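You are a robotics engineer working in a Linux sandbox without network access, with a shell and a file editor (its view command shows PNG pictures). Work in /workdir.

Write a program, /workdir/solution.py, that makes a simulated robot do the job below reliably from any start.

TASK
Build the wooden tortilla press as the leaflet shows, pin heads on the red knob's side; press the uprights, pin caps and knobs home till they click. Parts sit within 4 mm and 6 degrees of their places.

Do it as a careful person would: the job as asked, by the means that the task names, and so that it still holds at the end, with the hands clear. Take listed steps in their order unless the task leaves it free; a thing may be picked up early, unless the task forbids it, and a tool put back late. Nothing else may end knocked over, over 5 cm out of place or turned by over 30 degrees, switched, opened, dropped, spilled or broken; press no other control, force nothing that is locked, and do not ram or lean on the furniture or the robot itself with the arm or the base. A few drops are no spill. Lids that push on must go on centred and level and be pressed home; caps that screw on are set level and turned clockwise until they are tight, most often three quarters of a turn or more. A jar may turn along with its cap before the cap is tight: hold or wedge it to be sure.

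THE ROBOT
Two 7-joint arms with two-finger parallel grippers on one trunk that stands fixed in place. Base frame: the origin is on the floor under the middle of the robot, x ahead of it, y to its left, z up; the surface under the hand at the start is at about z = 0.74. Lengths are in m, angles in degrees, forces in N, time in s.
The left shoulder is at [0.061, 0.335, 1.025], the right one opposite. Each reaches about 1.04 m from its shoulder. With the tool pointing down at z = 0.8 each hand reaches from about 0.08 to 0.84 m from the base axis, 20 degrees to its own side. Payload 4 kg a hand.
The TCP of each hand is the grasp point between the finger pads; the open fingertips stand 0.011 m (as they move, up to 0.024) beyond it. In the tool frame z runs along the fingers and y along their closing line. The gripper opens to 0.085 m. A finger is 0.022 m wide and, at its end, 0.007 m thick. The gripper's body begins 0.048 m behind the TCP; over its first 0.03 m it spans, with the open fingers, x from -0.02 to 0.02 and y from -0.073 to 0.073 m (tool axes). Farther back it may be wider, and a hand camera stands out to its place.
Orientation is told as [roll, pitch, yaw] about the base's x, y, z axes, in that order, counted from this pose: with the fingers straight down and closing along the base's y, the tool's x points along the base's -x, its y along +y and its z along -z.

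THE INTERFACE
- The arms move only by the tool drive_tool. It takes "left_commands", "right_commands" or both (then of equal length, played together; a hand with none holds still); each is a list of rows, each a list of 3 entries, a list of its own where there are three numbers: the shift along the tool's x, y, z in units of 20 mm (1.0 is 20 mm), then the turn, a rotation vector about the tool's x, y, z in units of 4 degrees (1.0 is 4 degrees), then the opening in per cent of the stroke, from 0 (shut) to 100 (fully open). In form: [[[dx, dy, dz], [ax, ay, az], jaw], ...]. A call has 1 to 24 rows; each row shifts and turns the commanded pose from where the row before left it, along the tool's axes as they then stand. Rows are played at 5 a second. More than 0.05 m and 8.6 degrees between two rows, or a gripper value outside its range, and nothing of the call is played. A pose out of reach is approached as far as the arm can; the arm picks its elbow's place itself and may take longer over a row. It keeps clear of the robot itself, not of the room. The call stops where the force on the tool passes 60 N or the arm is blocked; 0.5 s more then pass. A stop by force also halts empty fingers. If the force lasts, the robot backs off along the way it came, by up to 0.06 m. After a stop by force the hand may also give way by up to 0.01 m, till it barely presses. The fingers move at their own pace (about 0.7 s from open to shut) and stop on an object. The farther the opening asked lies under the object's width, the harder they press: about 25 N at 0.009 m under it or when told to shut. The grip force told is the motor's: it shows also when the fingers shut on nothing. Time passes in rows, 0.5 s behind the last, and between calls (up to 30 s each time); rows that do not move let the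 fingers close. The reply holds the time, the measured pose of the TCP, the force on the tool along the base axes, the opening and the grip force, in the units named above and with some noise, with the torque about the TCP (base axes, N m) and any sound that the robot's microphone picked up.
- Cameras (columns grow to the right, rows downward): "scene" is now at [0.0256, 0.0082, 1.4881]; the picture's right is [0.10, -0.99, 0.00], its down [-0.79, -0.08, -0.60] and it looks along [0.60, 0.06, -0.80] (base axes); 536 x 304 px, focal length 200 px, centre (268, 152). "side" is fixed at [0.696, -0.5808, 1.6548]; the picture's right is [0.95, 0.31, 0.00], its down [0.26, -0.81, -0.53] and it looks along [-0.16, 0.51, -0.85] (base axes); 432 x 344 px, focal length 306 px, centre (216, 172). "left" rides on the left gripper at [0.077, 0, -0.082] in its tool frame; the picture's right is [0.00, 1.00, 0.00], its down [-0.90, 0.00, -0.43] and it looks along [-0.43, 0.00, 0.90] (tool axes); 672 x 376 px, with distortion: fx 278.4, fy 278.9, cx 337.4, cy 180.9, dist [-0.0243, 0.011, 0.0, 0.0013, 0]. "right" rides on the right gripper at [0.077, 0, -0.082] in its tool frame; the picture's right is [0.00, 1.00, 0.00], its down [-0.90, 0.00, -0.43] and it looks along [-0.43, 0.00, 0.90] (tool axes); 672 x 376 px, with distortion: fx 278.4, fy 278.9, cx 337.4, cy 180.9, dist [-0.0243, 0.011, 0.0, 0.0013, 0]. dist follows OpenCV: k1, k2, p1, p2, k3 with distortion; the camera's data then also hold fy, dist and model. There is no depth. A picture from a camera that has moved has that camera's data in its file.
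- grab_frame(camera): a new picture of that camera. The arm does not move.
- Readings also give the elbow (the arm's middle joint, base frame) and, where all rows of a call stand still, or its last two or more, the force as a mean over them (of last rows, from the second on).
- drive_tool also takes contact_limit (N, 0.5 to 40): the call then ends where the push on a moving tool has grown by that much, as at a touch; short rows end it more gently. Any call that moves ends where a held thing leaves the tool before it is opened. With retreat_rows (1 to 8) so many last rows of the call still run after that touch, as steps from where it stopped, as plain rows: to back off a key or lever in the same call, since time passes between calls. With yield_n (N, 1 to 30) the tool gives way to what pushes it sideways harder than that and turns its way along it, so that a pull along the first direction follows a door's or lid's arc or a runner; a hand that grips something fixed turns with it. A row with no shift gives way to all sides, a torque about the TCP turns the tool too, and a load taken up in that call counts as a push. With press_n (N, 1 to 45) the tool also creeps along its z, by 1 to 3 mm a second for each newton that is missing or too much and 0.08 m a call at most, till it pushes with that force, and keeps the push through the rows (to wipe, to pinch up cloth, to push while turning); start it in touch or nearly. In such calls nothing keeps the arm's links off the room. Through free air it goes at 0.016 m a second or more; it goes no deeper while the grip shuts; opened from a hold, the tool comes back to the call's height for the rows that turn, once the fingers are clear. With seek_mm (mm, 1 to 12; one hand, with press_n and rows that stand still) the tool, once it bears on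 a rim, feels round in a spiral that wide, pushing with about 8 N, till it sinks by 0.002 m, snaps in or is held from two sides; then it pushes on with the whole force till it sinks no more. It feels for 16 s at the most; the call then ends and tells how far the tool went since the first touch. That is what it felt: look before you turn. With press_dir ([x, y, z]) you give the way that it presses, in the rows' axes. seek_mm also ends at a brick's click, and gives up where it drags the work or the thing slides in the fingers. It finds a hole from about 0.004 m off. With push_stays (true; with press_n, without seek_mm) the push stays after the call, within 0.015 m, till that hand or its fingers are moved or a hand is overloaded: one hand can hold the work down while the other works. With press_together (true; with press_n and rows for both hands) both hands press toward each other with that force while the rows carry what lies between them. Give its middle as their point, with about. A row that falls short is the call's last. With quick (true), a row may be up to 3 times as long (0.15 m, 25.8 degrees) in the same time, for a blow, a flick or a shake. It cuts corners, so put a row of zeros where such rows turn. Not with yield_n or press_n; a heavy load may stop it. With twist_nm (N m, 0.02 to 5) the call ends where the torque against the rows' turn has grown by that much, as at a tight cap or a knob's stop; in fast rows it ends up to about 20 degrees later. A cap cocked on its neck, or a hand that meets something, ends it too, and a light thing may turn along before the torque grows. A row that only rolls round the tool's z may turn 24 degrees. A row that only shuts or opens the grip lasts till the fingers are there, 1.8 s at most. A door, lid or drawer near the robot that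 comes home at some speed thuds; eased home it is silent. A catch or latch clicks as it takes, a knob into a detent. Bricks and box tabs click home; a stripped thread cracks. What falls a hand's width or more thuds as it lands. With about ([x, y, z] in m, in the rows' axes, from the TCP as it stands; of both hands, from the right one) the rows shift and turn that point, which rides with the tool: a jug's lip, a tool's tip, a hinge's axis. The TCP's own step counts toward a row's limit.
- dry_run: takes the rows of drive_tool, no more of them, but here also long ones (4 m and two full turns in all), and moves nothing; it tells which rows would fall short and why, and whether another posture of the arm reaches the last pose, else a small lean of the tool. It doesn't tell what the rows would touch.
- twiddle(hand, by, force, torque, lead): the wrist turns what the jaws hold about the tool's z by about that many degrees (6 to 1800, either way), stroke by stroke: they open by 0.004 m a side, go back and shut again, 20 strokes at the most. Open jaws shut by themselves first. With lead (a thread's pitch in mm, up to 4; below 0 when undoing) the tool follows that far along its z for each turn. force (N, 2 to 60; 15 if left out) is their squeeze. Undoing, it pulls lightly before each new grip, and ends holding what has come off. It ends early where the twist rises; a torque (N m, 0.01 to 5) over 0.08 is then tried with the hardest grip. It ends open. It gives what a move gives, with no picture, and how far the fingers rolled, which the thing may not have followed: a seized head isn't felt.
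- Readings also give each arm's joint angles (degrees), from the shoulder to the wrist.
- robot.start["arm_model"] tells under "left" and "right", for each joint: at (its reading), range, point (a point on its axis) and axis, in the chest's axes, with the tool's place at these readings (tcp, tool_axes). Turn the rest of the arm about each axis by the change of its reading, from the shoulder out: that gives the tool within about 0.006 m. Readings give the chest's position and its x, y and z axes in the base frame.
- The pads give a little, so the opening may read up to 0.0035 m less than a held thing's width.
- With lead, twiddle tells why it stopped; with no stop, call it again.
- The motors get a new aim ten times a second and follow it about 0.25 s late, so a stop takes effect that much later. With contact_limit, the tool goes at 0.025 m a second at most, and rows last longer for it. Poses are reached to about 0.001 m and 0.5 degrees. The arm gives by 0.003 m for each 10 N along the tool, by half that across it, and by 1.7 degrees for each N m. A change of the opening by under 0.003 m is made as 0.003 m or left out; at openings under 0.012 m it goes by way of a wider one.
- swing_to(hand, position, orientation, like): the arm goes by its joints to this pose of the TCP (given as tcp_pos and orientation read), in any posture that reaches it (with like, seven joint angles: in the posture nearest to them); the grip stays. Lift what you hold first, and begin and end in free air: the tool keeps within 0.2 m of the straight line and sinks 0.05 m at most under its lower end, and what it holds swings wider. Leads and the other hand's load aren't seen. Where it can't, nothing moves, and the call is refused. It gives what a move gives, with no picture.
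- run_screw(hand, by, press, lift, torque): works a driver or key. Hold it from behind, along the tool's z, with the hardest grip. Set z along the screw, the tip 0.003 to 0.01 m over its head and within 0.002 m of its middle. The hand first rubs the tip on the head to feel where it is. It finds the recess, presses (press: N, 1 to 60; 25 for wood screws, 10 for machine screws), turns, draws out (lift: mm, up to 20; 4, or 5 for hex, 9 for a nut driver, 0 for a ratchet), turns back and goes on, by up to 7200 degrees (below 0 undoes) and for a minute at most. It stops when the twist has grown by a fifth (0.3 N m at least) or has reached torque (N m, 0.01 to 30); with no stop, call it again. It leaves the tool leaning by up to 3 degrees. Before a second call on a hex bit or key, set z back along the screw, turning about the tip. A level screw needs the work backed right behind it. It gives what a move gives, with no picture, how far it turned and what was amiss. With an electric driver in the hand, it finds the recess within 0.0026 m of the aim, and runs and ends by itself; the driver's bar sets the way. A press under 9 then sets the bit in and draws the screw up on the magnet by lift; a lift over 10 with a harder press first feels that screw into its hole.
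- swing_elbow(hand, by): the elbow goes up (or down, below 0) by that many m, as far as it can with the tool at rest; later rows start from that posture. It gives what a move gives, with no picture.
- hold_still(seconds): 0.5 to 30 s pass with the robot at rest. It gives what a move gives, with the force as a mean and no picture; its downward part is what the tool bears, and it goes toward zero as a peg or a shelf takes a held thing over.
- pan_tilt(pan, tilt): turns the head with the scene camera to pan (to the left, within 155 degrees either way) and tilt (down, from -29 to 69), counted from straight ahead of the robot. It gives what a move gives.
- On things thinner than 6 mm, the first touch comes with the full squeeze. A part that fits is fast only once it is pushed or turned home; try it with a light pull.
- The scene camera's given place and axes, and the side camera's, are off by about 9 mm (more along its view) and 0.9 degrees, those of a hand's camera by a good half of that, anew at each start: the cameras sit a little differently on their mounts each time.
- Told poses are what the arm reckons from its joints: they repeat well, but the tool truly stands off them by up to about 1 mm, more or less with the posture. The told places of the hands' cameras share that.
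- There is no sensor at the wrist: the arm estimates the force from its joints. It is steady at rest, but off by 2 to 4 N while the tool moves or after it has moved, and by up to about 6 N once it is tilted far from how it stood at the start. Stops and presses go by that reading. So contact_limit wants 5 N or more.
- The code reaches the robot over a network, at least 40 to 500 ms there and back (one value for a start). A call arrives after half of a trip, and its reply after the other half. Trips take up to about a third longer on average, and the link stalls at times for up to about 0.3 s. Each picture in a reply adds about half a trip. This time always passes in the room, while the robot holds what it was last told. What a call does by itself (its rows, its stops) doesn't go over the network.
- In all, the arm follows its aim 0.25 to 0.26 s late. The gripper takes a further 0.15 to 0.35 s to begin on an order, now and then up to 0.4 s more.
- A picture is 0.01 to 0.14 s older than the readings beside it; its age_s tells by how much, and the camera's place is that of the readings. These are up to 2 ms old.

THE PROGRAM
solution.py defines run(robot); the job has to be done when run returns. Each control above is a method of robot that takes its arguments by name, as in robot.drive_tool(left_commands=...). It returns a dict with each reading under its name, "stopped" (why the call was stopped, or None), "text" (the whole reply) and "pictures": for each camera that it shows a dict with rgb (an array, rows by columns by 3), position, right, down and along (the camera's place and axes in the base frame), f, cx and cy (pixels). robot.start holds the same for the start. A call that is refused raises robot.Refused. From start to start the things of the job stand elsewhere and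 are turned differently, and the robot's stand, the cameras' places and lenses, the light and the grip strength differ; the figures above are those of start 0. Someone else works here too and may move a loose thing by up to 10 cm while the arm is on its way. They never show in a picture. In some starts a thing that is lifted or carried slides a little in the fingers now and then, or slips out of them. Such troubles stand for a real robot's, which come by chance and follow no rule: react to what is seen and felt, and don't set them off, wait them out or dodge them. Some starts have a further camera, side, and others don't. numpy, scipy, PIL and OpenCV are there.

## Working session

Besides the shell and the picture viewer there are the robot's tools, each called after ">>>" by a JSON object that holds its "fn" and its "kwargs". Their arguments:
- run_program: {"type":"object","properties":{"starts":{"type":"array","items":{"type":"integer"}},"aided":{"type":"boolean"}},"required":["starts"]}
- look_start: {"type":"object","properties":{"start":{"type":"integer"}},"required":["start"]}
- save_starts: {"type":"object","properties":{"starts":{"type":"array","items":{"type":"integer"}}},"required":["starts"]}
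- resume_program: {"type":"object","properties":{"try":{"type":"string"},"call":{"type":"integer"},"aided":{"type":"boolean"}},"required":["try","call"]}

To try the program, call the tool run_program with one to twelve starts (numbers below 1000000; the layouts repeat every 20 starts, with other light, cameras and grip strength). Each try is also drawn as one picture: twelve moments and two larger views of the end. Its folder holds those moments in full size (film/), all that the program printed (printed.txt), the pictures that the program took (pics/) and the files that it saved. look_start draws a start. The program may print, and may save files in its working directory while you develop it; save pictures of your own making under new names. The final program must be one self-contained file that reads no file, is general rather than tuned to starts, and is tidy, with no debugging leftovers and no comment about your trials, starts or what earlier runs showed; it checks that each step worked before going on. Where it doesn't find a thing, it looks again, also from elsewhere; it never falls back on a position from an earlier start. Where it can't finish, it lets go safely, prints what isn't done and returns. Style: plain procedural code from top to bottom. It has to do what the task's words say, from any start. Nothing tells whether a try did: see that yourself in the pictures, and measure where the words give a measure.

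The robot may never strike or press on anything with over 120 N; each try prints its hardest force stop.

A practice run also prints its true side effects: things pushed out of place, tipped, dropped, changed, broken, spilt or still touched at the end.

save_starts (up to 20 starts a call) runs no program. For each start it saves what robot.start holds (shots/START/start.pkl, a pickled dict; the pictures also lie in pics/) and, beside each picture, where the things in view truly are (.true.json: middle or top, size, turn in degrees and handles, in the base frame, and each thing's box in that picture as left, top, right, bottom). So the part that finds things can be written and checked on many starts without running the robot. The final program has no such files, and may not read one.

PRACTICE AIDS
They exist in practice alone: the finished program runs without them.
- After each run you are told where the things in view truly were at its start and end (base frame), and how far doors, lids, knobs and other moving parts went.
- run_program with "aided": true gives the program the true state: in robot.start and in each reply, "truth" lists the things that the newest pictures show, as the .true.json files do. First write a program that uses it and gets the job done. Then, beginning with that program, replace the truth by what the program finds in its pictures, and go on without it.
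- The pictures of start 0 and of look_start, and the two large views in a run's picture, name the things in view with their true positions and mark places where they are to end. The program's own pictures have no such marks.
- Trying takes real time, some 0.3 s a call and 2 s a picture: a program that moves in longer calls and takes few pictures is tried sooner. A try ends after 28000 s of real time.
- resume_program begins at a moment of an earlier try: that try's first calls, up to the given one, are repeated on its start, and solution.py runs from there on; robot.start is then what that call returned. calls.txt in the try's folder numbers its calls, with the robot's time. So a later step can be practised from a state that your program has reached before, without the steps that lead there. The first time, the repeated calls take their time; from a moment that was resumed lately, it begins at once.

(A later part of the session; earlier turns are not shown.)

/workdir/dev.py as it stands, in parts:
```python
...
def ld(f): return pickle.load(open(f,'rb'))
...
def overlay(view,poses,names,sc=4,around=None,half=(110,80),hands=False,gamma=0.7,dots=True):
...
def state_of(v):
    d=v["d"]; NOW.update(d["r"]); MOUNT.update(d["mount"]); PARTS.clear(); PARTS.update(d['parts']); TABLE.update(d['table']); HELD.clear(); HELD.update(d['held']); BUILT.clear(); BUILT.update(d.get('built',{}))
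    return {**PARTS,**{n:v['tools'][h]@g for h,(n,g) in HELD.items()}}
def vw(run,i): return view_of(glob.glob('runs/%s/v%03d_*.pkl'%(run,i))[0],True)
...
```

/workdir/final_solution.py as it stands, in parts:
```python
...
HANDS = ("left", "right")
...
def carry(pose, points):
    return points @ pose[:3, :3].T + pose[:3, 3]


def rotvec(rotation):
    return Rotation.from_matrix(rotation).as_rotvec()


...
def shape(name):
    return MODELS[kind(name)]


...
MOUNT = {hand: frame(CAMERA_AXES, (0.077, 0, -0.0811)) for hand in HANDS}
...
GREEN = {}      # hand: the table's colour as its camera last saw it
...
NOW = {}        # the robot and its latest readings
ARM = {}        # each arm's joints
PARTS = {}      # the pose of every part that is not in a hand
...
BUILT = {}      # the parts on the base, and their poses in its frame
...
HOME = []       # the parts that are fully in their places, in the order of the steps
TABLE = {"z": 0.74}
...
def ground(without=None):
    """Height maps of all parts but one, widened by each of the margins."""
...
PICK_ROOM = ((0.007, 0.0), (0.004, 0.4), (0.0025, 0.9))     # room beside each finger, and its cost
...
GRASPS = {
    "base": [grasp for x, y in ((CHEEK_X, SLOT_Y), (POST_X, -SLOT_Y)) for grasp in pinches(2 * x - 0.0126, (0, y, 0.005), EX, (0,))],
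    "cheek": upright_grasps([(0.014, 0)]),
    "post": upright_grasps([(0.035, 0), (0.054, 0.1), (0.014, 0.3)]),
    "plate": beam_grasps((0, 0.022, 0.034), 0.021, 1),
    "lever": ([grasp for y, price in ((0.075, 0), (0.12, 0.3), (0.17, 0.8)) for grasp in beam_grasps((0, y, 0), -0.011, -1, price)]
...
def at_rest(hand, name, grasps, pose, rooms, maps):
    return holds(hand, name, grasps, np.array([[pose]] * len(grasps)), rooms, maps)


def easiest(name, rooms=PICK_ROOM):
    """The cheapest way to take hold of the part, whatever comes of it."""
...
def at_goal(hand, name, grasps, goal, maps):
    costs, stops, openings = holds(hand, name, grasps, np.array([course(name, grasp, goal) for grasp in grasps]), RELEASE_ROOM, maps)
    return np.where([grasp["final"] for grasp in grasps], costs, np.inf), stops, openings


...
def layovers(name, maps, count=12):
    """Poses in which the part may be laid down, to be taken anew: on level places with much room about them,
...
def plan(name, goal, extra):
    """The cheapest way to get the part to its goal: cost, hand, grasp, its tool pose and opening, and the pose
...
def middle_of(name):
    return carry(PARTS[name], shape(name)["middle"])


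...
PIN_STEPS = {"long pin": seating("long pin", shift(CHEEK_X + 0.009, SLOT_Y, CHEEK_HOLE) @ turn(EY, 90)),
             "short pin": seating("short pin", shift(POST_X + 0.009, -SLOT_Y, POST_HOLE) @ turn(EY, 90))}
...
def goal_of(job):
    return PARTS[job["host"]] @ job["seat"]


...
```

```bash
cd /workdir && grep -v "confirm \(cheek\|post\|cap\|red\|green\|short\|lever\|block\|board\|plate\)\|CHECKPOINT\|^ \|^Trace\|REFUSED" runs/041_start242/log.txt | awk -F'[][ ]' '$2>=354' | cut -c1-165 | head -75; echo ======; grep -v "confirm \(cheek\|post\|cap\|red\|green\|lever\|block\|board\|plate\)\|CHECKPOINT\|^ \|^Trace\|REFUSED" runs/041_start243/log.txt | awk -F'[][ ]' '$2>=700 && $2<=915' | cut -c1-165 | head -60
```

```text
[354 614s/86] base check 0.3438
[354 614s/89] base followed 0.7548 [ 1.2437 18.4073  0.1175] base err [0.4 0.  0.2] tilt 0/0
[354 614s/89] felt [-0.9 -6.6 97.4] [-0.5 -3.4] [-2.  -7.4 -1.3] False
[356 618s/89] base check 0.7222
[360 622s/89] TROUBLE the long pin doesn't go into its place 
[374 644s/90]    swing_to {'hand': 'left'} []
[378 646s/91] confirm base 0.7881 [0.8 0.2]
[384 658s/92] grip long pin 0.3559 [0.4 0.1 0.5] [ 0.1 -0.  -0.1]
[384 658s/93] grip again long pin 0.597 [ 3.4  0.3 -0.4] [ 0.1 -9.2 -0. ]
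[391 672s/95] grip across long pin 0.5729 [ 4.3  0.2 -2. ] [ 0.1 -9.7 -0. ] 62
[396 679s/95] confirm long pin 0.7146 [1.9 0.5]
[396 679s/95] sight 63 long pin err [0.2 0.1 0. ] tilt 86/94 
[428 725s/98] confirm base 0.8236 [0.3 0. ]
[431 735s/99]    swing_to {'hand': 'right'} []
[447 754s/100] confirm base 0.792 [0.3 0.1]
[467 786s/105] make out lever [0.6411 0.0844 0.752 ] [0.84 0.84 0.83 0.83 0.83 0.82]
[467 786s/105] hunted lever 0.84 lever err [-0.7 -0.   0.5] tilt 15/15
[486 820s/109] make out long pin [0.5356 0.2314 0.7539] [0.82 0.72 0.7  0.7  0.69 0.51]
[486 820s/109] hunted long pin 0.8173 long pin err [-0.5 -0.1  0.1] tilt 86/94
[486 820s/109] STEP 2 plate
[486 820s/109] STEP 3 long pin
[486 820s/109] drag long pin [-0.0104 -0.0386  0.    ]
[488 826s/109] poke long pin left 0 0.1365
[491 828s/110] confirm long pin 0.6032 [0.9 0.2]
[491 828s/110] sight 82 long pin err [-0.5  0.8  0. ] tilt 86/94 
[494 834s/110]    drive_tool {'contact_limit': 5} ["stopped in row 3 (left hand): the force on the tool changed by as much as was asked; the commanded pose now lies 
[500 842s/110] confirm long pin 0.5806 [1.1 1.4]
[500 842s/110] drag long pin [-0.0104 -0.0386  0.    ]
[502 845s/110] poke long pin left 0 0.0367
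[505 847s/111] confirm long pin 0.6388 [0.8 0.2]
[505 847s/111] sight 84 long pin err [ 0.5  0.8 -0. ] tilt 86/94 
[508 852s/111]    drive_tool {'contact_limit': 5} ["stopped in row 4 (left hand): the force on the tool changed by as much as was asked; the commanded pose now lies 
[514 861s/111] confirm long pin 0.6947 [1.3 1.2]
[514 861s/111] drag long pin [0.   0.04 0.  ]
[516 864s/112] poke long pin left 0 0.0307
[519 866s/112] confirm long pin 0.6962 [0.4 0.3]
[519 866s/112] sight 86 long pin err [ 0.3  0.1 -0.1] tilt 86/94 
[528 880s/112] confirm long pin 0.5763 [3.1 1. ]
[528 880s/113] drag long pin [-0.0104 -0.0386  0.    ]
[530 882s/113] poke long pin left 0 0.0326
[533 885s/113] confirm long pin 0.6962 [0.5 0.6]
[533 885s/113] sight 88 long pin err [-0.4  0.7 -0.2] tilt 86/94 
[536 890s/113]    drive_tool {'contact_limit': 5} ["stopped in row 4 (left hand): the force on the tool changed by as much as was asked; the commanded pose now lies 
[542 899s/114] confirm long pin 0.6483 [4.1 0.5]
[542 899s/114] drag long pin [0.   0.04 0.  ]
[544 902s/114] poke long pin left 0 0.0284
[547 904s/115] confirm long pin 0.8138 [0.2 0.1]
[547 904s/115] sight 90 long pin err [ 0.4  0.3 -0.3] tilt 86/94 
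[550 910s/115]    drive_tool {'contact_limit': 5} ["stopped in row 3 (left hand): the force on the tool changed by as much as was asked; the commanded pose now lies 
[556 919s/115] confirm long pin 0.6589 [2.7 0.3]
[556 919s/115] drag long pin [-0.0104 -0.0386  0.    ]
[558 921s/115] poke long pin left 0 0.0317
[561 924s/116] confirm long pin 0.7112 [0.5 0.1]
[561 924s/116] sight 92 long pin err [-0.1  0.3 -0.4] tilt 86/94 
[564 929s/116]    drive_tool {'contact_limit': 5} ["stopped in row 3 (left hand): the force on the tool changed by as much as was asked; the commanded pose now lies 
[570 938s/116] confirm long pin 0.5155 [15.4  2.7]
[570 938s/116] TROUBLE no good grip on a long pin is found 
[599 974s/118] confirm base 0.8264 [0.2 0.1]
[606 997s/120]    swing_to {'hand': 'right'} []
[618 1010s/122] confirm base 0.8008 [0.4 0.1]
[638 1046s/126] make out long pin [0.5077 0.1706 0.7535] [0.55 0.54 0.53 0.52 0.47 0.46]
[638 1046s/126] hunted long pin 0.5486 long pin err [ 4.  -2.5 -6.6] tilt 84/94
[638 1046s/126] STEP 2 plate
[638 1046s/126] STEP 3 long pin
[638 1046s/126] TROUBLE the long pin can't be grasped 
[667 1087s/128] confirm base 0.8448 [0.1 0.1]
[684 1112s/131] confirm base 0.8218 [0.1 0.1]
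[704 1148s/135] make out long pin [0.5095 0.1565 0.7466] [0.49 0.48 0.45 0.45 0.42 0.41]
[722 1176s/138] make out long pin [0.5077 0.1098 0.758 ] [0.56 0.46 0.43 0.43 0.43 0.4 ]
[722 1176s/138] hunted long pin 0.5609 long pin err [ 4.4 -1.  -6.4] tilt 86/94
[722 1176s/138] STEP 2 plate
[722 1176s/138] STEP 3 long pin
[722 1176s/138] TROUBLE the long pin can't be grasped 
[751 1215s/140] confirm base 0.8364 [0.3 0.1]
[768 1240s/143] confirm base 0.8129 [0.3 0.1]
======
[701 1139s/148] grip short pin 0.664 [-0.8 -0.2  0.1] [ 0.  -0.3 -0.1]
[701 1139s/148] sight 113  short pin err [ 0.5 -0.3 -0.3] tilt 0/180
[701 1139s/148] bring short pin 1.1186 0.03 21
[705 1146s/148] grip short pin 0.689 [-0.2 -0.   0.3] [ 0.   0.4 -0.1]
[705 1146s/148] confirm base 0.8172 [1.3 0. ]
[705 1146s/148] sight 114 base err [ 0.3 -0.6 -0.3] tilt 0/0 short pin err [ 0.9 -0.4 -0.7] tilt 90/90
[710 1151s/149] grip short pin 0.8072 [-1.  0.  0.] [ 0.   0.4 -0. ]
[710 1151s/149] sight 115  short pin err [ 0.7  0.7 -1.4] tilt 90/90
[710 1151s/149] confirm base 0.7 [0.1 0.1]
[713 1156s/149] TEST short pin across 4.5
[717 1162s/149]    drive_tool {'contact_limit': 7} ["stopped in row 5 (right hand): the force on the tool changed by as much as was asked; the commanded pose now lie
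[719 1163s/149] base check 0.0835
[719 1163s/151] felt [ 0.1  0.2 59.7] [0.  0.2] [-1.  -1.6 -0.2] True
[729 1181s/153] across short pin [131. 151. 184. 572.] [ 1.8 -0.  -0.7] [-0.  -4.1  0. ] [1.2 0.3] 118
[729 1181s/153] now [-0.  -0.  64.8] [0.  0.2] base err [ 3.3  9.2 -0.3] tilt 0/0 short pin err [-0.5 -0.   1.7] tilt 90/95
[732 1187s/153]    drive_tool {'contact_limit': 7} ["stopped in row 5 (right hand): the force on the tool changed by as much as was asked; the commanded pose now lie
[734 1188s/153] base check 0.0884
[734 1188s/155] felt [-0.2 -0.4 58.7] [-0.1  0.2] [-2.  -0.5 -0.5] True
[735 1193s/155] pressed [-0.3 -0.4 37.7] [0.1 0.1] [-0.7 -2.2  3.6]
[736 1195s/155]    drive_tool {'contact_limit': 7} ["stopped in row 6 (right hand): the force on the tool changed by as much as was asked; the commanded pose now lie
[736 1195s/155] felt [-0.2  0.3 19.8] [ 0.  -0.1] [ 0.6 -3.2  1.9] True
[737 1197s/155] pressed [-0.4  0.3  3.9] [-0.4 -0.2] [2.1 2.5 1.3]
[739 1198s/155] base check 0.1003
[745 1209s/158] confirm base 0.1465 [0.2 0. ]
[745 1209s/158] TROUBLE the base isn't where it was 
[778 1257s/161] confirm base 0.2034 [1.2 0.3]
[778 1257s/176] confirm base 0.7488 [28.   8.4]
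[778 1257s/179] found block 0.933
[796 1304s/181] confirm base 0.796 [0.8 0. ]
[796 1304s/181] confirm short pin 0.345 [43.   8.4]
[815 1335s/184] make out cap 2 [ 0.459  -0.2273  0.78  ] [0.8  0.78 0.77 0.76 0.75 0.72]
[815 1335s/184] hunted cap 2 0.796 cap 2 err [0.6 0.3 0. ] tilt 0/0
[833 1363s/188] make out green knob [ 0.3856 -0.3631  0.78  ] [0.85 0.84 0.83 0.83 0.82 0.82]
[833 1363s/188] hunted green knob 0.8455 green knob err [-0.5  0.7 -0.1] tilt 0/0
[833 1363s/188] STEP 9 short pin
[833 1363s/189] take short pin right cost 1.0992 lean 90 15 open 0.036 False
[838 1375s/189] confirm short pin 0.2921 [2.8 3.4]
[838 1375s/189] sight 140 short pin err [-0.5 -2.2  2.3] tilt 89/84 
[845 1386s/189] shut 0.0216 39.0 [-0.1 -1.   2.5]
[849 1391s/189] grip short pin 0.4045 [-0.1 -0.3  0.1] [ 0.  -0.   0.1]
[849 1391s/190] grip again short pin 0.7236 [ 3.8 -0.1  6.9] [-0.  -8.9  0.2]
[858 1412s/193] grip across short pin 0.6664 [ 4.6 -0.2  0.2] [0.  0.7 0.1] 142
[858 1412s/193] sight 141  short pin err [-0.4  2.6  1.4] tilt 89/84
[858 1412s/193] bring short pin 0.8664 0.03 1
[862 1417s/193] grip short pin 0.6871 [ 0.1 -0.   0. ] [-0.  -0.1 -0.3]
[862 1417s/193] confirm base 0.7021 [4.2 1.4]
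[862 1417s/193] sight 143 base err [-0.3 -0.4 -0.3] tilt 0/0 short pin err [1.4 2.2 1.5] tilt 89/83
[870 1427s/194] grip short pin 0.6957 [ 0.2 -0.1 -0.3] [-0.  -0.1 -0.1]
[870 1427s/194] sight 144  short pin err [0.5 2.5 2.2] tilt 90/83
[870 1427s/194] confirm base 0.8956 [0.3 0.1]
[876 1435s/194] base check 0.7339
[879 1438s/194] base check 0.2879
[879 1438s/197] base followed 0.8266 [-2.2635 -6.4862  0.1233] base err [ 0.5 -0.2 -0. ] tilt 0/0
[879 1438s/197] felt [-2.   1.4 36.7] [0.  1.4] [1.4 2.4 2.4] False
[891 1465s/199] across short pin [ 65.  99. 655. 832.] [ 1.9  0.  -0.8] [-0.1  1.4  0. ] [0.3 0. ] 148
[891 1465s/199] now [-2.5  1.  34.5] [-0.9  1. ] base err [ 0.4 -0.4  0.2] tilt 0/0 short pin err [0.4 3.7 3.2] tilt 89/84
[892 1468s/199]    drive_tool {'contact_limit': 7} ["stopped in row 3 (right hand): the force on the tool changed by as much as was asked; the commanded pose now lie
[892 1468s/199] felt [-2.4  0.4 30.1] [-0.7  0.8] [-3.1 -4.7  2.8] True
[893 1471s/199] pressed [-3.7  0.5 17.7] [-1.3  0.8] [3.3 5.1 5.1]
[895 1472s/200] base check 0.1417
```

```bash
cd /workdir && cat > t78.py <<'E'
exec(open("dev.py").read())
ck=ld('runs/041_start242/ck0486.pkl')
for k in "PARTS BUILT TABLE MOUNT GREEN ARM".split(): globals()[k].update(ck[k])
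HOME.extend(ck['HOME']); NOW.update(vw('041_start242',81)['d']['r'])
n='long pin'; goal=goal_of(PIN_STEPS[n]); maps=ground(n); G=GRASPS[n]
print({k:middle_of(k).round(3) for k in PARTS})
for h in HANDS:
    a=at_goal(h,n,G,goal,maps)[0]; b=at_rest(h,n,G,PARTS[n],PICK_ROOM,maps)[0]
    print(h,'goal',[(round(np.degrees(np.arccos(-g['pose'][2,2]))),round(c,1)) for g,c in zip(G,a) if np.isfinite(c)],'\n pick',[(round(np.degrees(np.arccos(-g['pose'][2,2]))),round(c,1)) for g,c in zip(G,b) if np.isfinite(c)])
c=plan(n,goal,dict.fromkeys(HANDS,0)); print(c['cost'],c['pick']); print(easiest('lever')['cost'])
L=layovers(n,maps); print(len(L),np.unique(np.round([carry(p,shape(n)['middle']) for p in L],3),axis=0))
ck=ld('runs/041_start243/ck0694.pkl') if 0 else None
GREEN.update(ld(sorted(glob.glob('runs/041_start243/ck*.pkl'))[0])['GREEN'])
v=vw('041_start243',116); W=state_of(v); T=[x for x in v['d']['r']['truth'] if x['name']=='tortilla press base'][0]; print(T, np.degrees(rotvec(PARTS['base'][:3,:3])), middle_of('base'))
cv2.imwrite('pics/a.png',overlay(v,W,[k for k in W if k!='leaflet'],2))
E
python3 t78.py; grep -n "take long pin\|bring long" runs/041_start242/log.txt
```

```text
{'base': array([ 0.598, -0.045,  0.756]), 'block': array([ 0.625, -0.36 ,  0.754]), 'leaflet': array([ 0.94 , -0.08 ,  0.873]), 'board': array([0.603, 0.232, 0.743]), 'post 1': array([ 0.778, -0.461,  0.749]), 'post 2': array([ 0.752, -0.35 ,  0.749]), 'short pin': array([ 0.62 , -0.444,  0.791]), 'cap 1': array([ 0.62 , -0.333,  0.776]), 'cap 2': array([ 0.62 , -0.275,  0.776]), 'red knob': array([ 0.555, -0.305,  0.782]), 'green knob': array([ 0.555, -0.41 ,  0.786]), 'cheek 1': array([ 0.706, -0.005,  0.782]), 'cheek 2': array([ 0.71 , -0.073,  0.782]), 'plate': array([ 0.62 , -0.044,  0.795]),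 'lever': array([0.635, 0.081, 0.762]), 'long pin': array([0.535, 0.231, 0.754])}
left goal [] 
 pick [(38, np.float64(0.5)), (45, np.float64(0.1)), (52, np.float64(1.3)), (52, np.float64(0.1)), (60, np.float64(0.3)), (60, np.float64(0.1)), (75, np.float64(0.3)), (75, np.float64(0.1)), (90, np.float64(0.3)), (90, np.float64(0.1)), (105, np.float64(0.3)), (105, np.float64(0.2)), (90, np.float64(0.1)), (90, np.float64(0.3)), (90, np.float64(0.1)), (90, np.float64(0.3)), (90, np.float64(0.1)), (90, np.float64(0.3))]
right goal [] 
 pick [(38, np.float64(0.9)), (45, np.float64(0.6)), (52, np.float64(1.4)), (52, np.float64(0.5)), (60, np.float64(0.4)), (60, np.float64(0.4)), (75, np.float64(0.4)), (75, np.float64(0.4)), (90, np.float64(0.7)), (90, np.float64(0.6)), (90, np.float64(0.4)), (90, np.float64(0.4))]
inf 0.1347769154103104
inf
110 [[0.485 0.16  0.754]
 [0.53  0.275 0.754]
 [0.54  0.205 0.754]
 [0.58  0.145 0.754]
 [0.6   0.285 0.754]
 [0.61  0.215 0.754]
 [0.66  0.325 0.754]
 [0.67  0.255 0.754]
 [0.675 0.185 0.754]
 [0.825 0.32  0.748]
 [0.835 0.25  0.748]]
{'name': 'tortilla press base', 'centre': [0.498, -0.068, 0.756], 'size': [0.18, 0.28, 0.032], 'yaw': 77.0, 'tilt': 0, 'foot_top_z': [0.74, 0.772]} [ 0.      0.     80.7357] [ 0.5013 -0.0588  0.7557]
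151:[299 516s/78] take long pin right cost 1.8821 lean 45 45 open 0.036 False
157:[316 543s/79] bring long pin 1.3677 0.026 46
```

```bash
cd /workdir; wc -l p*.py; grep -n "^def " p5_c_task.py
```

```text
   247 p1_geom.py
   159 p2_fit.py
   335 p3_find.py
   527 p4_arm.py
   271 p5_a_plan.py
   247 p5_b_see.py
   767 p5_c_task.py
  2553 total
11:def actual_grasp(hand):
15:def bounds(view, name, pose):
20:def grip_freedom(hand, shifts=0.001, degrees=1.5, roll=0.6):
25:def slid_pose(hand, views):
40:def check_grip(hand, view):
60:def open_up(hand):
66:def sight(hand, name=None, free=ON_TABLE):
76:def feel(hand, goal, limit=7):
82:def rise(hand, by=HOVER):
86:def close_on(choice, sequels):
108:def carryings(choice, goal):
118:def take(choice, sequels=()):
129:def release(hand, opening, back=(0, 0, 0)):
140:def lay_down(hand, first=()):
159:def push_direction(hand, direction):
163:def reach_for(name, face, most, by=(0, 0, 0), hands=HANDS):
182:def top_of(name):
187:def touch_top(name, most, by=(0, 0, 0)):
195:def follow_up(hand, name, by):
204:def drag(name, by):
214:def shove(choice, by):
226:def draw_base_near():
238:def loose_parts():
242:def turn_up(choice):
262:def set_aside(name):
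271:def unblock(name, goal):
284:def on_base(name):
290:def fetch(part, goal, extra):
312:def seating(part, seat, host="base"):
320:def pair(part, x, y):
325:def leaflet_steps():
338:def goal_of(job):
342:def bring(job):
364:def tool_for(hand, job, out):
369:def line_up(hand, job):
382:def short_of_home(name, job):
391:def press(hand, direction, push, **options):
395:def line_up_across(hand, job):
411:def is_in(hand, job):
418:def on_rim(hand, job):
422:def base_shows(hand):
427:def follow_base(hand, job):
442:def comes_out(hand, job, quality):
454:def lead_in(hand, job, aside):
468:def get_in(hand, job):
496:def leave(hand, job):
505:def seated(name, job, out=0.0):
512:def look_over(hand, name, job):
526:def plug(job, name):
545:def straighten(job, name):
559:def lay_in(job, name):
569:def end_face(name):
574:def push_end(name, job, hands=HANDS):
585:def leave_end(hand, name):
590:def run_through(job, name):
603:def shift_both(shifts):
609:def squeeze(hand, inward):
627:def cap_pin(job, name):
655:def occupant(job):
667:def carry_out(job):
700:def clear_hands():
712:def recover(troubles):
729:def stand_down():
738:def run(robot):
```

```bash
cd /workdir; cat p5_c_task.py | sed -n 1,520p
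```

```text
# ---------------------------------------------------------------- taking, laying down and sliding

ARM_GIVE = 0.0005     # m for each N
MOST_TROUBLES = 9     # in a row
TROUBLES = (RuntimeError, ValueError, LookupError, cv2.error)
PECKS = 0.0012 * np.array([(0, 0), (0, 0), (1, 0), (-1, 0), (0, 1), (0, -1), (2, 0), (-2, 0), (0, 0)])


def actual_grasp(hand):
    return {**NOW[hand + " grasp"], "pose": inv(HELD[hand][1])}


def bounds(view, name, pose):
    pixels = project(view, carry(pose, shape(name)["corners"]))[0]
    return np.array([pixels.min(0), pixels.max(0)])


def grip_freedom(hand, shifts=0.001, degrees=1.5, roll=0.6):
    """A held part slides between the pads, and turns about their closing line. It hardly rolls between them."""
    return freedom((shifts, 0.0005, shifts), (roll, degrees, roll), tool(hand)[:3, :3])


def slid_pose(hand, views):
    """The quality and the pose of the held part's best fit. The farther it would have slid in the fingers,
    the better that has to fit to be believed. A knob's round head may also have rolled."""
    (name, grip), here = HELD[hand], views[0]["tools"][hand]
    rolls = [turn(unit(np.cross(EY, grip[:3, 2])), angle) for angle in (-24, -16, -8, 8, 16, 24) if "knob" in name]
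    slips = [shift(x, 0, z) for x, z in [(0, 0), *circle(0.006, 6)]] + rolls
    slips = [slip @ turn(EY, angle) for slip in slips for angle in (-12, 0, 12)] + [turn(EY, -4), turn(EY, 4)]
    pads, free = shift(0, 0, tip_reach(gap(hand)) - 0.009), grip_freedom(hand, 0.003, 6, 4 if rolls else 0.6)
    kept = refit(name, views, world(), [here @ grip], grip_freedom(hand))
    fits = [refit(name, views, world(), [here @ pads @ slip @ inv(pads) @ grip], free) for slip in slips]
    ways = np.array([np.linalg.norm(carry(pose - here @ grip, shape(name)["corners"]), axis=1).max() for _, pose in fits])
    odds = [quality for quality, _ in fits] / ((1.14 if rolls else 1.07) + 15 * ways)
    return fits[odds.argmax()] if odds.max() > kept[0] else kept


def check_grip(hand, view):
    """Finds out from the picture how the part sits in the fingers now. Where it seems to have slid,
    the other hand's camera is asked too; a cap shows too little of itself to be judged without it."""
    (name, grip), here = HELD[hand], view["tools"][hand]
    check_hold(hand)
    quality, pose = refit(name, [view], world(), [here @ grip], grip_freedom(hand))
    dbg("grip", name, quality, *grip_change(here, grip, pose))
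    better, slid = slid_pose(hand, [view]) if quality < 0.6 else (quality, pose)
    if better > max(SEEN, quality + 0.08) and np.abs(bounds(view, name, slid) - bounds(view, name, pose)).max() > 3:
        dbg("grip again", name, better, *grip_change(here, grip, slid))
        across = look_across(hand)
        if across:
            quality, pose = slid_pose(hand, [view, across])
            dbg("grip across", name, quality, *grip_change(here, grip, pose), across["id"])
        elif better > quality + 0.25 and kind(name) != "cap":
            quality, pose = better, slid
    if quality > 0.25:
        HELD[hand] = name, inv(here) @ pose


def open_up(hand):
    """Opens the empty fingers as far as there is room, out of the camera's way."""
    maps = ground()
    set_jaws(hand, next((wide for wide in (STROKE, 0.06, 0.04) if np.isfinite(crowding(maps, tool(hand)[None], wide)[0])), gap(hand)))


def sight(hand, name=None, free=ON_TABLE):
    """Takes a picture, and corrects from it the poses of what the hand holds and of the named part."""
    view = snap(hand)
    if hand in HELD:
        check_grip(hand, view)
    need(name is None or confirm(name, [view], free=free, least=0.3), f"the {name} isn't where it was")
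    dbg("sight", view["id"], truth_of(name), truth_of(HELD.get(hand, [None])[0]))
    return view


def feel(hand, goal, limit=7):
    """Moves gently to the goal or to the first touch; tells how far short it stopped."""
    slide(hand, goal, 0.005, contact_limit=limit)
    return apart(tool(hand), goal)[0]


def rise(hand, by=HOVER):
    slide(hand, within_reach(hand, moved(tool(hand), by * EZ), 0, 0.73), 0.02)


def close_on(choice, sequels):
    """Brings the hand down around the part, in a posture that also suits one of the sequels of poses, and shuts it.
    Returns the tool's pose in the part's frame."""
    name, hand = choice["name"], choice["hand"]
    dbg("take", name, hand, "cost", choice["cost"], "lean", lean_of(choice["grasp"]["pose"]), lean_of(choice["tool"]), "open", choice["opening"], choice.get("layover") is not None)
    offset = inv(PARTS[name]) @ choice["tool"]
    park(OTHER[hand])
    need(any(go(hand, [moved(choice["tool"], HOVER * EZ), choice["tool"], *sequel]) for sequel in sequels),
         f"the {hand} arm can't get to the {name}")
    set_jaws(hand, choice["opening"])
    sight(hand, name)
    goal = PARTS[name] @ offset
    settle(hand, moved(goal, 0.035 * EZ))
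    need(feel(hand, goal) < 0.0025, f"the fingers met something beside the {name}")
    settle(hand, goal)
    set_jaws(hand, 0)
    NOW[hand + " grasp"] = choice["grasp"]
    dbg("shut", gap(hand), NOW[hand + "_gripper_force"], F(hand))
    need(holds_on(hand), f"the fingers missed the {name}")
    return offset


def carryings(choice, goal):
    """The paths along which the tool may carry the part to its goal."""
    name, hand, maps = choice["name"], choice["hand"], ground(choice["name"])
    offset, lifted = inv(PARTS[name]) @ choice["tool"], moved(choice["tool"], HOVER * EZ)
    (waiting, inmost), = at_goal(hand, name, [{**choice["grasp"], "pose": offset}], goal, maps)[1]
    cloud = np.vstack([*hand_cloud(choice["grasp"]["width"]), carry(inv(offset), part_cloud(name))])
    paths = [flight(hand, lifted, moved(waiting, 0.025 * EZ), long_way, maps, cloud) for long_way in (False, True)]
    return [[lifted, *path, waiting, inmost] for path in paths if path]


def take(choice, sequels=()):
    name, hand = choice["name"], choice["hand"]
    NOW["choice"] = choice
    HELD[hand] = name, inv(close_on(choice, [*sequels, []]))
    NOW[hand + " origin"] = origin = PARTS.pop(name)
    if threaded(name, origin):
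        slide(hand, moved(tool(hand), (threaded(name, origin) + 0.008) * origin[:3, 2]), 0.005)
    rise(hand)
    sight(hand)


def release(hand, opening, back=(0, 0, 0)):
    """Opens the fingers, draws them back by the shift and takes them up; returns the part's name."""
    name, grip = HELD.pop(hand)
    note(name, tool(hand) @ grip)
    set_jaws(hand, opening)
    if np.any(back):
        slide(hand, moved(tool(hand), back), 0.01)
    rise(hand)
    return name


def lay_down(hand, first=()):
    """Lays the held part down in the first of these poses that the hand can manage; else on any free place,
    or back where it came from. Where the fingers stand out under it, it is let go just over the place."""
    park(OTHER[hand])
    name, maps = load(hand), ground(load(hand))
    places = layovers(name, maps)
    for pose, drop in [(p, 0) for p in [*first, *places, NOW[hand + " origin"]]] + [(p, z) for z in (0.004, 0.009) for p in places]:
        (cost,), ((goal,),), (opening,) = at_rest(hand, name, [actual_grasp(hand)], moved(pose, drop * EZ), RELEASE_ROOM, maps)
        resting = goal @ HELD[hand][1]
        if np.isfinite(cost) and go(hand, [moved(goal, 0.03 * EZ), goal], maps):
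            check_grip(hand, snap(hand))
            feel(hand, moved(resting @ inv(HELD[hand][1]), -0.0005 * EZ), 5)
            release(hand, opening)
            note(name, moved(resting, -drop * EZ))
            sight(hand, name)
            return
    need(False, f"there is no place to lay the {name} down")


def push_direction(hand, direction):
    return list(tool(hand)[:3, :3].T @ direction)


def reach_for(name, face, most, by=(0, 0, 0), hands=HANDS):
    """Takes the fingertips of one of the hands over a face of the part, looks at it once more and shuts them.
    Returns the hand and its pose on the face, in the part's frame."""
    maps = ground()
    options = [(cost, hand, pose) for hand in hands for pose, cost in zip(*pokes(hand, face, maps, most, by))]
    for _, hand, pose in sorted(options, key=lambda o: o[0])[:24:2]:
        if OTHER[hand] in hands:
            park(OTHER[hand])
        near = moved(pose, 0.015 * face[:3, 2])
        if go(hand, [moved(near, 0.03 * EZ), near, moved(pose, by)], maps):
            dbg("poke", name, hand, lean_of(pose), _)
            offset = inv(PARTS[name]) @ pose
            open_up(hand)
            sight(hand, *(("base", ON_BASE) if name in BUILT else (name,)))
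            set_jaws(hand, 0)
            return hand, offset
    need(False, f"no hand can get to the {name}")


def top_of(name):
    spot = carry(PARTS[name], EZ * PIN_HEAD / 2) if name in PIN_SHAFT else middle_of(name)
    return frame(at=np.append(spot[:2], height_at(heights({name: PARTS[name]}), spot)))


def touch_top(name, most, by=(0, 0, 0)):
    """Sets the shut fingertips of a hand on top of the part; returns the hand."""
    hand, offset = reach_for(name, top_of(name), most, by)
    slide(hand, moved(PARTS[name] @ offset, 0.01 * EZ))
    need(feel(hand, moved(PARTS[name] @ offset, -0.005 * EZ), 5) < 0.01, f"the fingers met something above the {name}")
    return hand


def follow_up(hand, name, by):
    """Lifts the hand from a part that it slid, and looks where the part is now."""
    rise(hand, 0.07)
    note(name, moved(PARTS[name], by))
    open_up(hand)
    starts = [moved(PARTS[name], -share * by) for share in (0, 0.1, 0.2, 0.35)]
    need(confirm(name, [snap(hand)], starts, ON_TABLE, 0.6), f"the {name} didn't slide as it should")


def drag(name, by):
    """Slides a light part over the table, with the shut fingertips pressed on its top."""
    dbg("drag", name, by)
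    hand = touch_top(name, 45, by)
    pressing = {"press_n": 8, "press_dir": push_direction(hand, -EZ)}
    drive(hand, [], rest=3, **pressing)
    slide(hand, moved(tool(hand), by), 0.005, **pressing)
    follow_up(hand, name, by)


def shove(choice, by):
    """Grasps the part and moves it by a level shift, as far as it goes easily. Returns the shift that it made."""
    hand = choice["hand"]
    close_on(choice, [[moved(choice["tool"], by)]])
    start = tool(hand)
    slide(hand, moved(start, by), 0.005, rest=1, contact_limit=30)
    made = (tool(hand) - start)[:3, 3] * (1, 1, 0)
    dbg("shoved", by, made, F(hand))
    set_jaws(hand, choice["opening"])
    return made


def draw_base_near():
    """If the base's far end is hard to reach, pulls the base nearer by a pair of its mortises or by an upright."""
    far = carry(PARTS["base"], shape("base")["corners"])[:, 0].max()
    ways = [np.array([-x, y, 0]) for x in np.arange(far - 0.67, 0.025, -0.015) for y in (0, 0.012, -0.012, 0.03, -0.03)]
    ways = clear_slides("base", ways) if far > 0.72 and not HELD else []
    handles = ["base"] + [name for name in HOME if kind(name) in ("cheek", "post")] if ways else []
    choice = min((easiest(name, ((0.0018, 0),) if name == "base" else PICK_ROOM) for name in handles),
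                 key=lambda c: c["cost"], default={"cost": np.inf})
    if np.isfinite(choice["cost"]):
        follow_up(choice["hand"], "base", shove(choice, ways[0]))


def loose_parts():
    return [name for name in PARTS if name not in BUILT and name not in FLOORED]


def turn_up(choice):
    """Turns the lever up from its side: it is set on one edge, past its balance, and wiped over by the upper finger."""
    name, hand = choice["name"], choice["hand"]
    up = np.sign(PARTS[name][2, 0])
    edge = np.array([-0.012 * up, 0, -0.013])
    take(choice)
    maps = ground(name)
    for pose in layovers(name, maps):
        tipped, back = pose @ frame(at=edge) @ turn(EY, -40 * up) @ frame(at=-edge), 0.035 * up * pose[:3, 0]
        courses = np.array([[moved(tipped, back), tipped]])
        (cost,), ((_, goal),), (opening,) = holds(hand, name, [actual_grasp(hand)], courses, RELEASE_ROOM[:2], maps)
        if np.isfinite(cost) and go(hand, [moved(goal, 0.03 * EZ), goal, moved(goal, back)], maps):
            feel(hand, moved(goal, -0.0005 * EZ), 5)
            release(hand, opening, back)
            note(name, pose)
            sight(hand, name)
            return
    need(False, f"there is no room to turn the {name} up")


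def set_aside(name):
    """Lays the part on a free place, if it can be grasped."""
    choice = easiest(name)
    if np.isfinite(choice["cost"]):
        take(choice)
        lay_down(choice["hand"])
    return np.isfinite(choice["cost"])


def unblock(name, goal):
    """Where no grasp serves: turns the lever up, lays elsewhere what lies close to the part or to its goal, or nudges the part."""
    choice = easiest(name)
    if name == "lever" and np.isfinite(choice["cost"]) and not choice["grasp"]["final"]:
        return turn_up(choice)
    spots, near = (goal[None, :3, 3], 0.15) if np.isfinite(choice["cost"]) else (carry(PARTS[name], part_cloud(name)), 0.04)
    others = [(clearance(other, carry(inv(PARTS[other]), spots)).min(), other) for other in loose_parts() if other != name]
    if not any(set_aside(other) for distance, other in sorted(others) if distance < near):
        ways = clear_slides(name, 0.04 * slide_ways(name))
        need(ways, f"the {name} can't be grasped")
        drag(name, ways[len(ways) // 2])


def on_base(name):
    """Whether the part lies on the base, or leans on it."""
    points = carry(inv(PARTS["base"]) @ PARTS[name], part_cloud(name))
    return ((np.abs(points) < shape("base")["size"] / 2)[:, :2].all(1) & (points[:, 2] > -0.003)).mean() > 0.1


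def fetch(part, goal, extra):
    """Gets a part of this kind into a hand, gripped so that it can go to its goal."""
    for _ in range(6):
        names = [name for name in loose_parts() if kind(name) == part]
        if not names:
            raise LookupError(f"no {part} is found")
        choice = min((plan(name, goal, extra) for name in names), key=lambda o: (o["cost"] - 9 * on_base(o["name"]), o["pick"]))
        (cost, by), name = min((best_slide(name), name) for name in names) if choice["pick"] > 2.5 else ((np.inf, None), None)
        if cost + 2 < choice["pick"]:
            drag(name, np.array(by))
        elif np.isinf(choice["cost"]):
            unblock(choice["name"], goal)
        elif choice["layover"] is None:
            return take(choice, carryings(choice, goal))
        else:
            take(choice)
            lay_down(choice["hand"], [choice["layover"]])
    need(False, f"no good grip on a {part} is found")


# ---------------------------------------------------------------- the steps of the leaflet

def seating(part, seat, host="base"):
    return {"part": part, "seat": seat, "host": host}


PIN_STEPS = {"long pin": seating("long pin", shift(CHEEK_X + 0.009, SLOT_Y, CHEEK_HOLE) @ turn(EY, 90)),
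             "short pin": seating("short pin", shift(POST_X + 0.009, -SLOT_Y, POST_HOLE) @ turn(EY, 90))}


def pair(part, x, y):
    """The steps for two uprights, the farther one first."""
    return [seating(part, shift(side * x, y, 0)) for side in sorted((1, -1), key=lambda s: -s * PARTS["base"][0, 0])]


def leaflet_steps():
    return (pair("cheek", CHEEK_X, SLOT_Y)
            + [seating("plate", HINGED["plate"]),
               PIN_STEPS["long pin"],
               seating("cap", shift(0, 0, -2 * CHEEK_X - 0.018) @ turn(EY, 180), "long pin"),
               seating("red knob", frame(at=PLATE_PEG), "plate")]
            + pair("post", POST_X, -SLOT_Y)
            + [seating("lever", HINGED["lever"]),
               PIN_STEPS["short pin"],
               seating("cap", shift(0, 0, -2 * POST_X - 0.018) @ turn(EY, 180), "short pin"),
               seating("green knob", frame(at=LEVER_PEG), "lever")])


def goal_of(job):
    return PARTS[job["host"]] @ job["seat"]


def bring(job):
    """Takes the held part over its place. Returns the hand, and notes in the job the part's turn about its axis,
    how far short of home the fingers must stop, and their opening for letting go."""
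    hand, = HELD
    park(OTHER[hand])
    name, maps = load(hand), ground(load(hand))
    (cost,), ((waiting, inmost),), (opening,) = at_goal(hand, name, [actual_grasp(hand)], goal_of(job), maps)
    dbg("bring", name, cost, opening, lean_of(waiting))
    need(np.isfinite(cost), f"the {name} can't go to its place in this grip")
    off = inv(goal_of(job)) @ inmost @ HELD[hand][1]
    job.update(spin=frame(off[:3, :3]), short=off[2, 3], opening=opening)
    hover = moved(waiting, 0.025 * EZ)
    vantages = [hover]
    if name == "plate":     # it hides the base from straight above
        vantages = [moved(hover, PARTS["base"][:3, :3] @ (x, 0.015, 0)) for x in (0.1, -0.1)]
        vantages = [moved(pose, EZ * max(0, 0.02 - headroom(maps[-1], pose[None] @ HELD[hand][1], part_cloud(name))[0]))
                    for pose in sorted(vantages, key=lambda pose: np.linalg.norm(pose[:3, 3] - ARM[hand]["shoulder"]))]
    need(any(go(hand, [pose, hover, waiting, inmost], maps) for pose in vantages),
         f"the {hand} arm can't get to the place of the {name}")
    return hand


def tool_for(hand, job, out):
    """The tool's pose when the held part stands so far out from its place."""
    return goal_of(job) @ shift(0, 0, out) @ job["spin"] @ inv(HELD[hand][1])


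def line_up(hand, job):
    """Sets the held part just before its place, by two pictures of both."""
    out = travel(load(hand))
    sight(hand, "base", ON_BASE)
    settle(hand, moved(tool_for(hand, job, out + 0.005), 0.02 * EZ))
    settle(hand, tool_for(hand, job, out + 0.005))
    view = sight(hand)
    need(confirm("base", [view], free=FINE, least=0.3), "the base isn't where it was")
    if job["host"] in HINGED:
        confirm_hinged(job["host"], [view])
    settle(hand, tool_for(hand, job, out + 0.003))


def short_of_home(name, job):
    """How far the part stands out from its place, how far it is off to the side, and by how many degrees it is askew."""
    off = inv(goal_of(job)) @ world()[name]
    if name in HINGED:
        hole = np.array([0, SLOT_Y, CHEEK_HOLE]) * (name == "plate")
        return off[2, 3], np.linalg.norm((carry(off, hole) - hole)[:2]), apart(off, np.eye(4))[1]
    return off[2, 3], np.linalg.norm(off[:2, 3]), np.degrees(np.arccos(min(off[2, 2], 1)))


def press(hand, direction, push, **options):
    drive(hand, [], rest=8, press_n=push, press_dir=push_direction(hand, direction), **options)


def line_up_across(hand, job):
    """Corrects how the held part stands to its place, by a picture of both from each of the hands."""
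    name, host, view = load(hand), job["host"], snap(hand)
    across = look_across(hand)
    if across:
        pose = slid_pose(hand, [view, across])[1]
        across["sway"] = freedom((0.002,) * 3, (0.3,) * 3)
        groups = [([name], grip_freedom(hand)), (list(with_riders(host, PARTS[host])), ON_BASE)]
        poses, found = fit([view, across], {**world(), name: pose}, groups, (6, 5, 4, 3, 2, 2, 1.5, 1.5))
        dbg("across", name, found.ravel(), *grip_change(tool(hand), HELD[hand][1], poses[name]), (np.array(apart(PARTS[host], poses[host])) * (1000, 1)).round(1), across["id"])
        if (found[:, 0] > 0.35 * found[:, 1]).all():
            HELD[hand] = name, inv(view["tools"][hand]) @ poses[name]
            note(host, poses[host])
        dbg("now", rel(job, hand), truth_of(host), truth_of(name))


def is_in(hand, job):
    """Whether the held part is as far in its place as the fingers may take it. One that has clicked is home."""
    if NOW["clicked"]:
        HELD[hand] = load(hand), inv(tool(hand)) @ goal_of(job) @ job["spin"]
    return short_of_home(load(hand), job)[0] < job["short"] + 0.004


def on_rim(hand, job):
    return short_of_home(load(hand), job)[0] > 0.7 * travel(load(hand))


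def base_shows(hand):
    """How well a new picture shows the base where it was."""
    return refit("base", [snap(hand)], world(), [PARTS["base"]], ON_BASE)[0]


def follow_base(hand, job):
    """How well a new picture shows the base after a part was pushed at it. It is followed if it has slid or swung."""
    view, was, spot, inward = snap(hand), PARTS["base"], goal_of(job)[:3, 3], goal_of(job)[:3, 2] * (-1, -1, 0)
    quality, pose = refit("base", [view], world(), [was], ON_BASE)
    dbg("base check", quality)
    if quality < (SEEN if job["part"] in PIN_SHAFT else 0.3):
        shifts = [0 * EZ, *np.column_stack([circle(0.009, 6), np.zeros(6)]), *np.outer((0.012, 0.024, 0.036, 0.05), inward)]
        twists = [np.append(by, veer * np.cross(spot - was[:3, 3], by) * EZ) for by in shifts for veer in (0, 30)]
        quality, pose = refit("base", [view], world(), [twisted(was, twist, spot) for twist in twists], ON_BASE)
    if quality > SEEN and np.linalg.norm(carry(pose @ inv(was), spot) - spot) > 0.004:
        note("base", pose)
        dbg("base followed", quality, (carry(pose @ inv(was), spot) - spot) * 1000, truth_of("base"))
    return quality


def comes_out(hand, job, quality):
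    """Draws the held part out of its place again. If the base no longer shows with about that quality where
    it was, it has come along: then the part sits fast, and is put back."""
    start, outward = tool(hand), goal_of(job)[:3, 2]
    first = 0.015 * (1 + outward[2])
    way = max(travel(load(hand)) + 0.01 - short_of_home(load(hand), job)[0], first)
    slide(hand, moved(start, first * outward), 0.005)
    free = quality < 0.35 or base_shows(hand) > 0.6 * quality
    slide(hand, moved(start, way * outward * free), 0.01)
    return free


def lead_in(hand, job, aside):
    """Moves the held part gently towards home. The base may slide before a touch is felt, so a pin goes by stages,
    with a look at the base after each. Tells whether that has stayed."""
    name, was = load(hand), PARTS["base"]
    for out in np.arange(short_of_home(name, job)[0] - 0.025, job["short"] + 0.01, -0.025) if name in PIN_SHAFT else ():
        caught = feel(hand, moved(tool_for(hand, job, out), aside)) > 0.003
        follow_base(hand, job)
        stayed = np.allclose(was, PARTS["base"])
        if caught or not stayed:
            return stayed
    feel(hand, moved(tool_for(hand, job, job["short"] - 0.001), aside))
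    return True


def get_in(hand, job):
    """Slides the held part into its place as far as the fingers may go. Where it catches, the other hand's camera
    has a look; then it is tried a little to the sides, first along the line of sight, and at last in a spiral.
    It is drawn out again unless it went in."""
    name, inward, aside = load(hand), -goal_of(job)[:3, 2], np.zeros(3)
    across = unit(np.cross(inward, goal_of(job)[:3, 3] - (tool(hand) @ MOUNT[hand])[:3, 3]))
    for attempt, peck in enumerate(PECKS):
        if attempt == 1:
            slide(hand, moved(tool(hand), -0.005 * inward * on_rim(hand, job)), rest=2)
            line_up_across(hand, job)
        if attempt and on_rim(hand, job):
            aside = peck @ [np.cross(across, inward), across]
            settle(hand, moved(tool_for(hand, job, travel(name) + 0.003), aside))
        stayed = lead_in(hand, job, aside)
        last = attempt == len(PECKS) - 1 or attempt > 0 and not stayed
        dbg("felt", rel(job, hand), F(hand), stayed)
        check_hold(hand)
        if stayed and not is_in(hand, job) and (attempt or not on_rim(hand, job)):
            press(hand, inward, 10, **({"seek_mm": 4} if last else {}))
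            dbg("pressed", rel(job, hand), F(hand))
        if is_in(hand, job) or last:
            quality = follow_base(hand, job)
            if is_in(hand, job) or last:
                break
    went_in = is_in(hand, job) and (NOW["clicked"] or quality > 0.25 and short_of_home(name, job)[1] < 0.005)
    need(went_in or not comes_out(hand, job, quality), f"the {name} doesn't go into its place")


def leave(hand, job):
    """Lets go of the part in its place, and looks how it sits there; returns its name."""
    outward = goal_of(job)[:3, 2]
    name = release(hand, job["opening"], outward * min(travel(load(hand)) + 0.005 - job["short"], 0.03) * (outward[2] < 0.5))
    BUILT[name] = inv(PARTS["base"]) @ PARTS[name]
    look_over(hand, name, job)
    return name


def seated(name, job, out=0.0):
    """The part's pose when it is true to its place, but stands so far out."""
    off = inv(goal_of(job)) @ PARTS[name]
    yaw = np.degrees(np.arctan2(off[1, 0], off[0, 0]))
    return goal_of(job) @ shift(0, 0, out) @ turn(EZ, yaw if kind(name) in ROUND else 180 * round(yaw / 180))


def look_over(hand, name, job):
    """Finds out from a picture how the part sits in its place."""
    open_up(hand)
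    out = short_of_home(name, job)[0]
    left_at, out = PARTS[name] @ shift(0, 0, max(-out, 0)), max(out, 0) * (name not in HINGED and not NOW["clicked"])
    note(name, seated(name, job, out))
    view = sight(hand, "base", ON_BASE)
    if job["host"] in HINGED:
        confirm_hinged(job["host"], [view])
```

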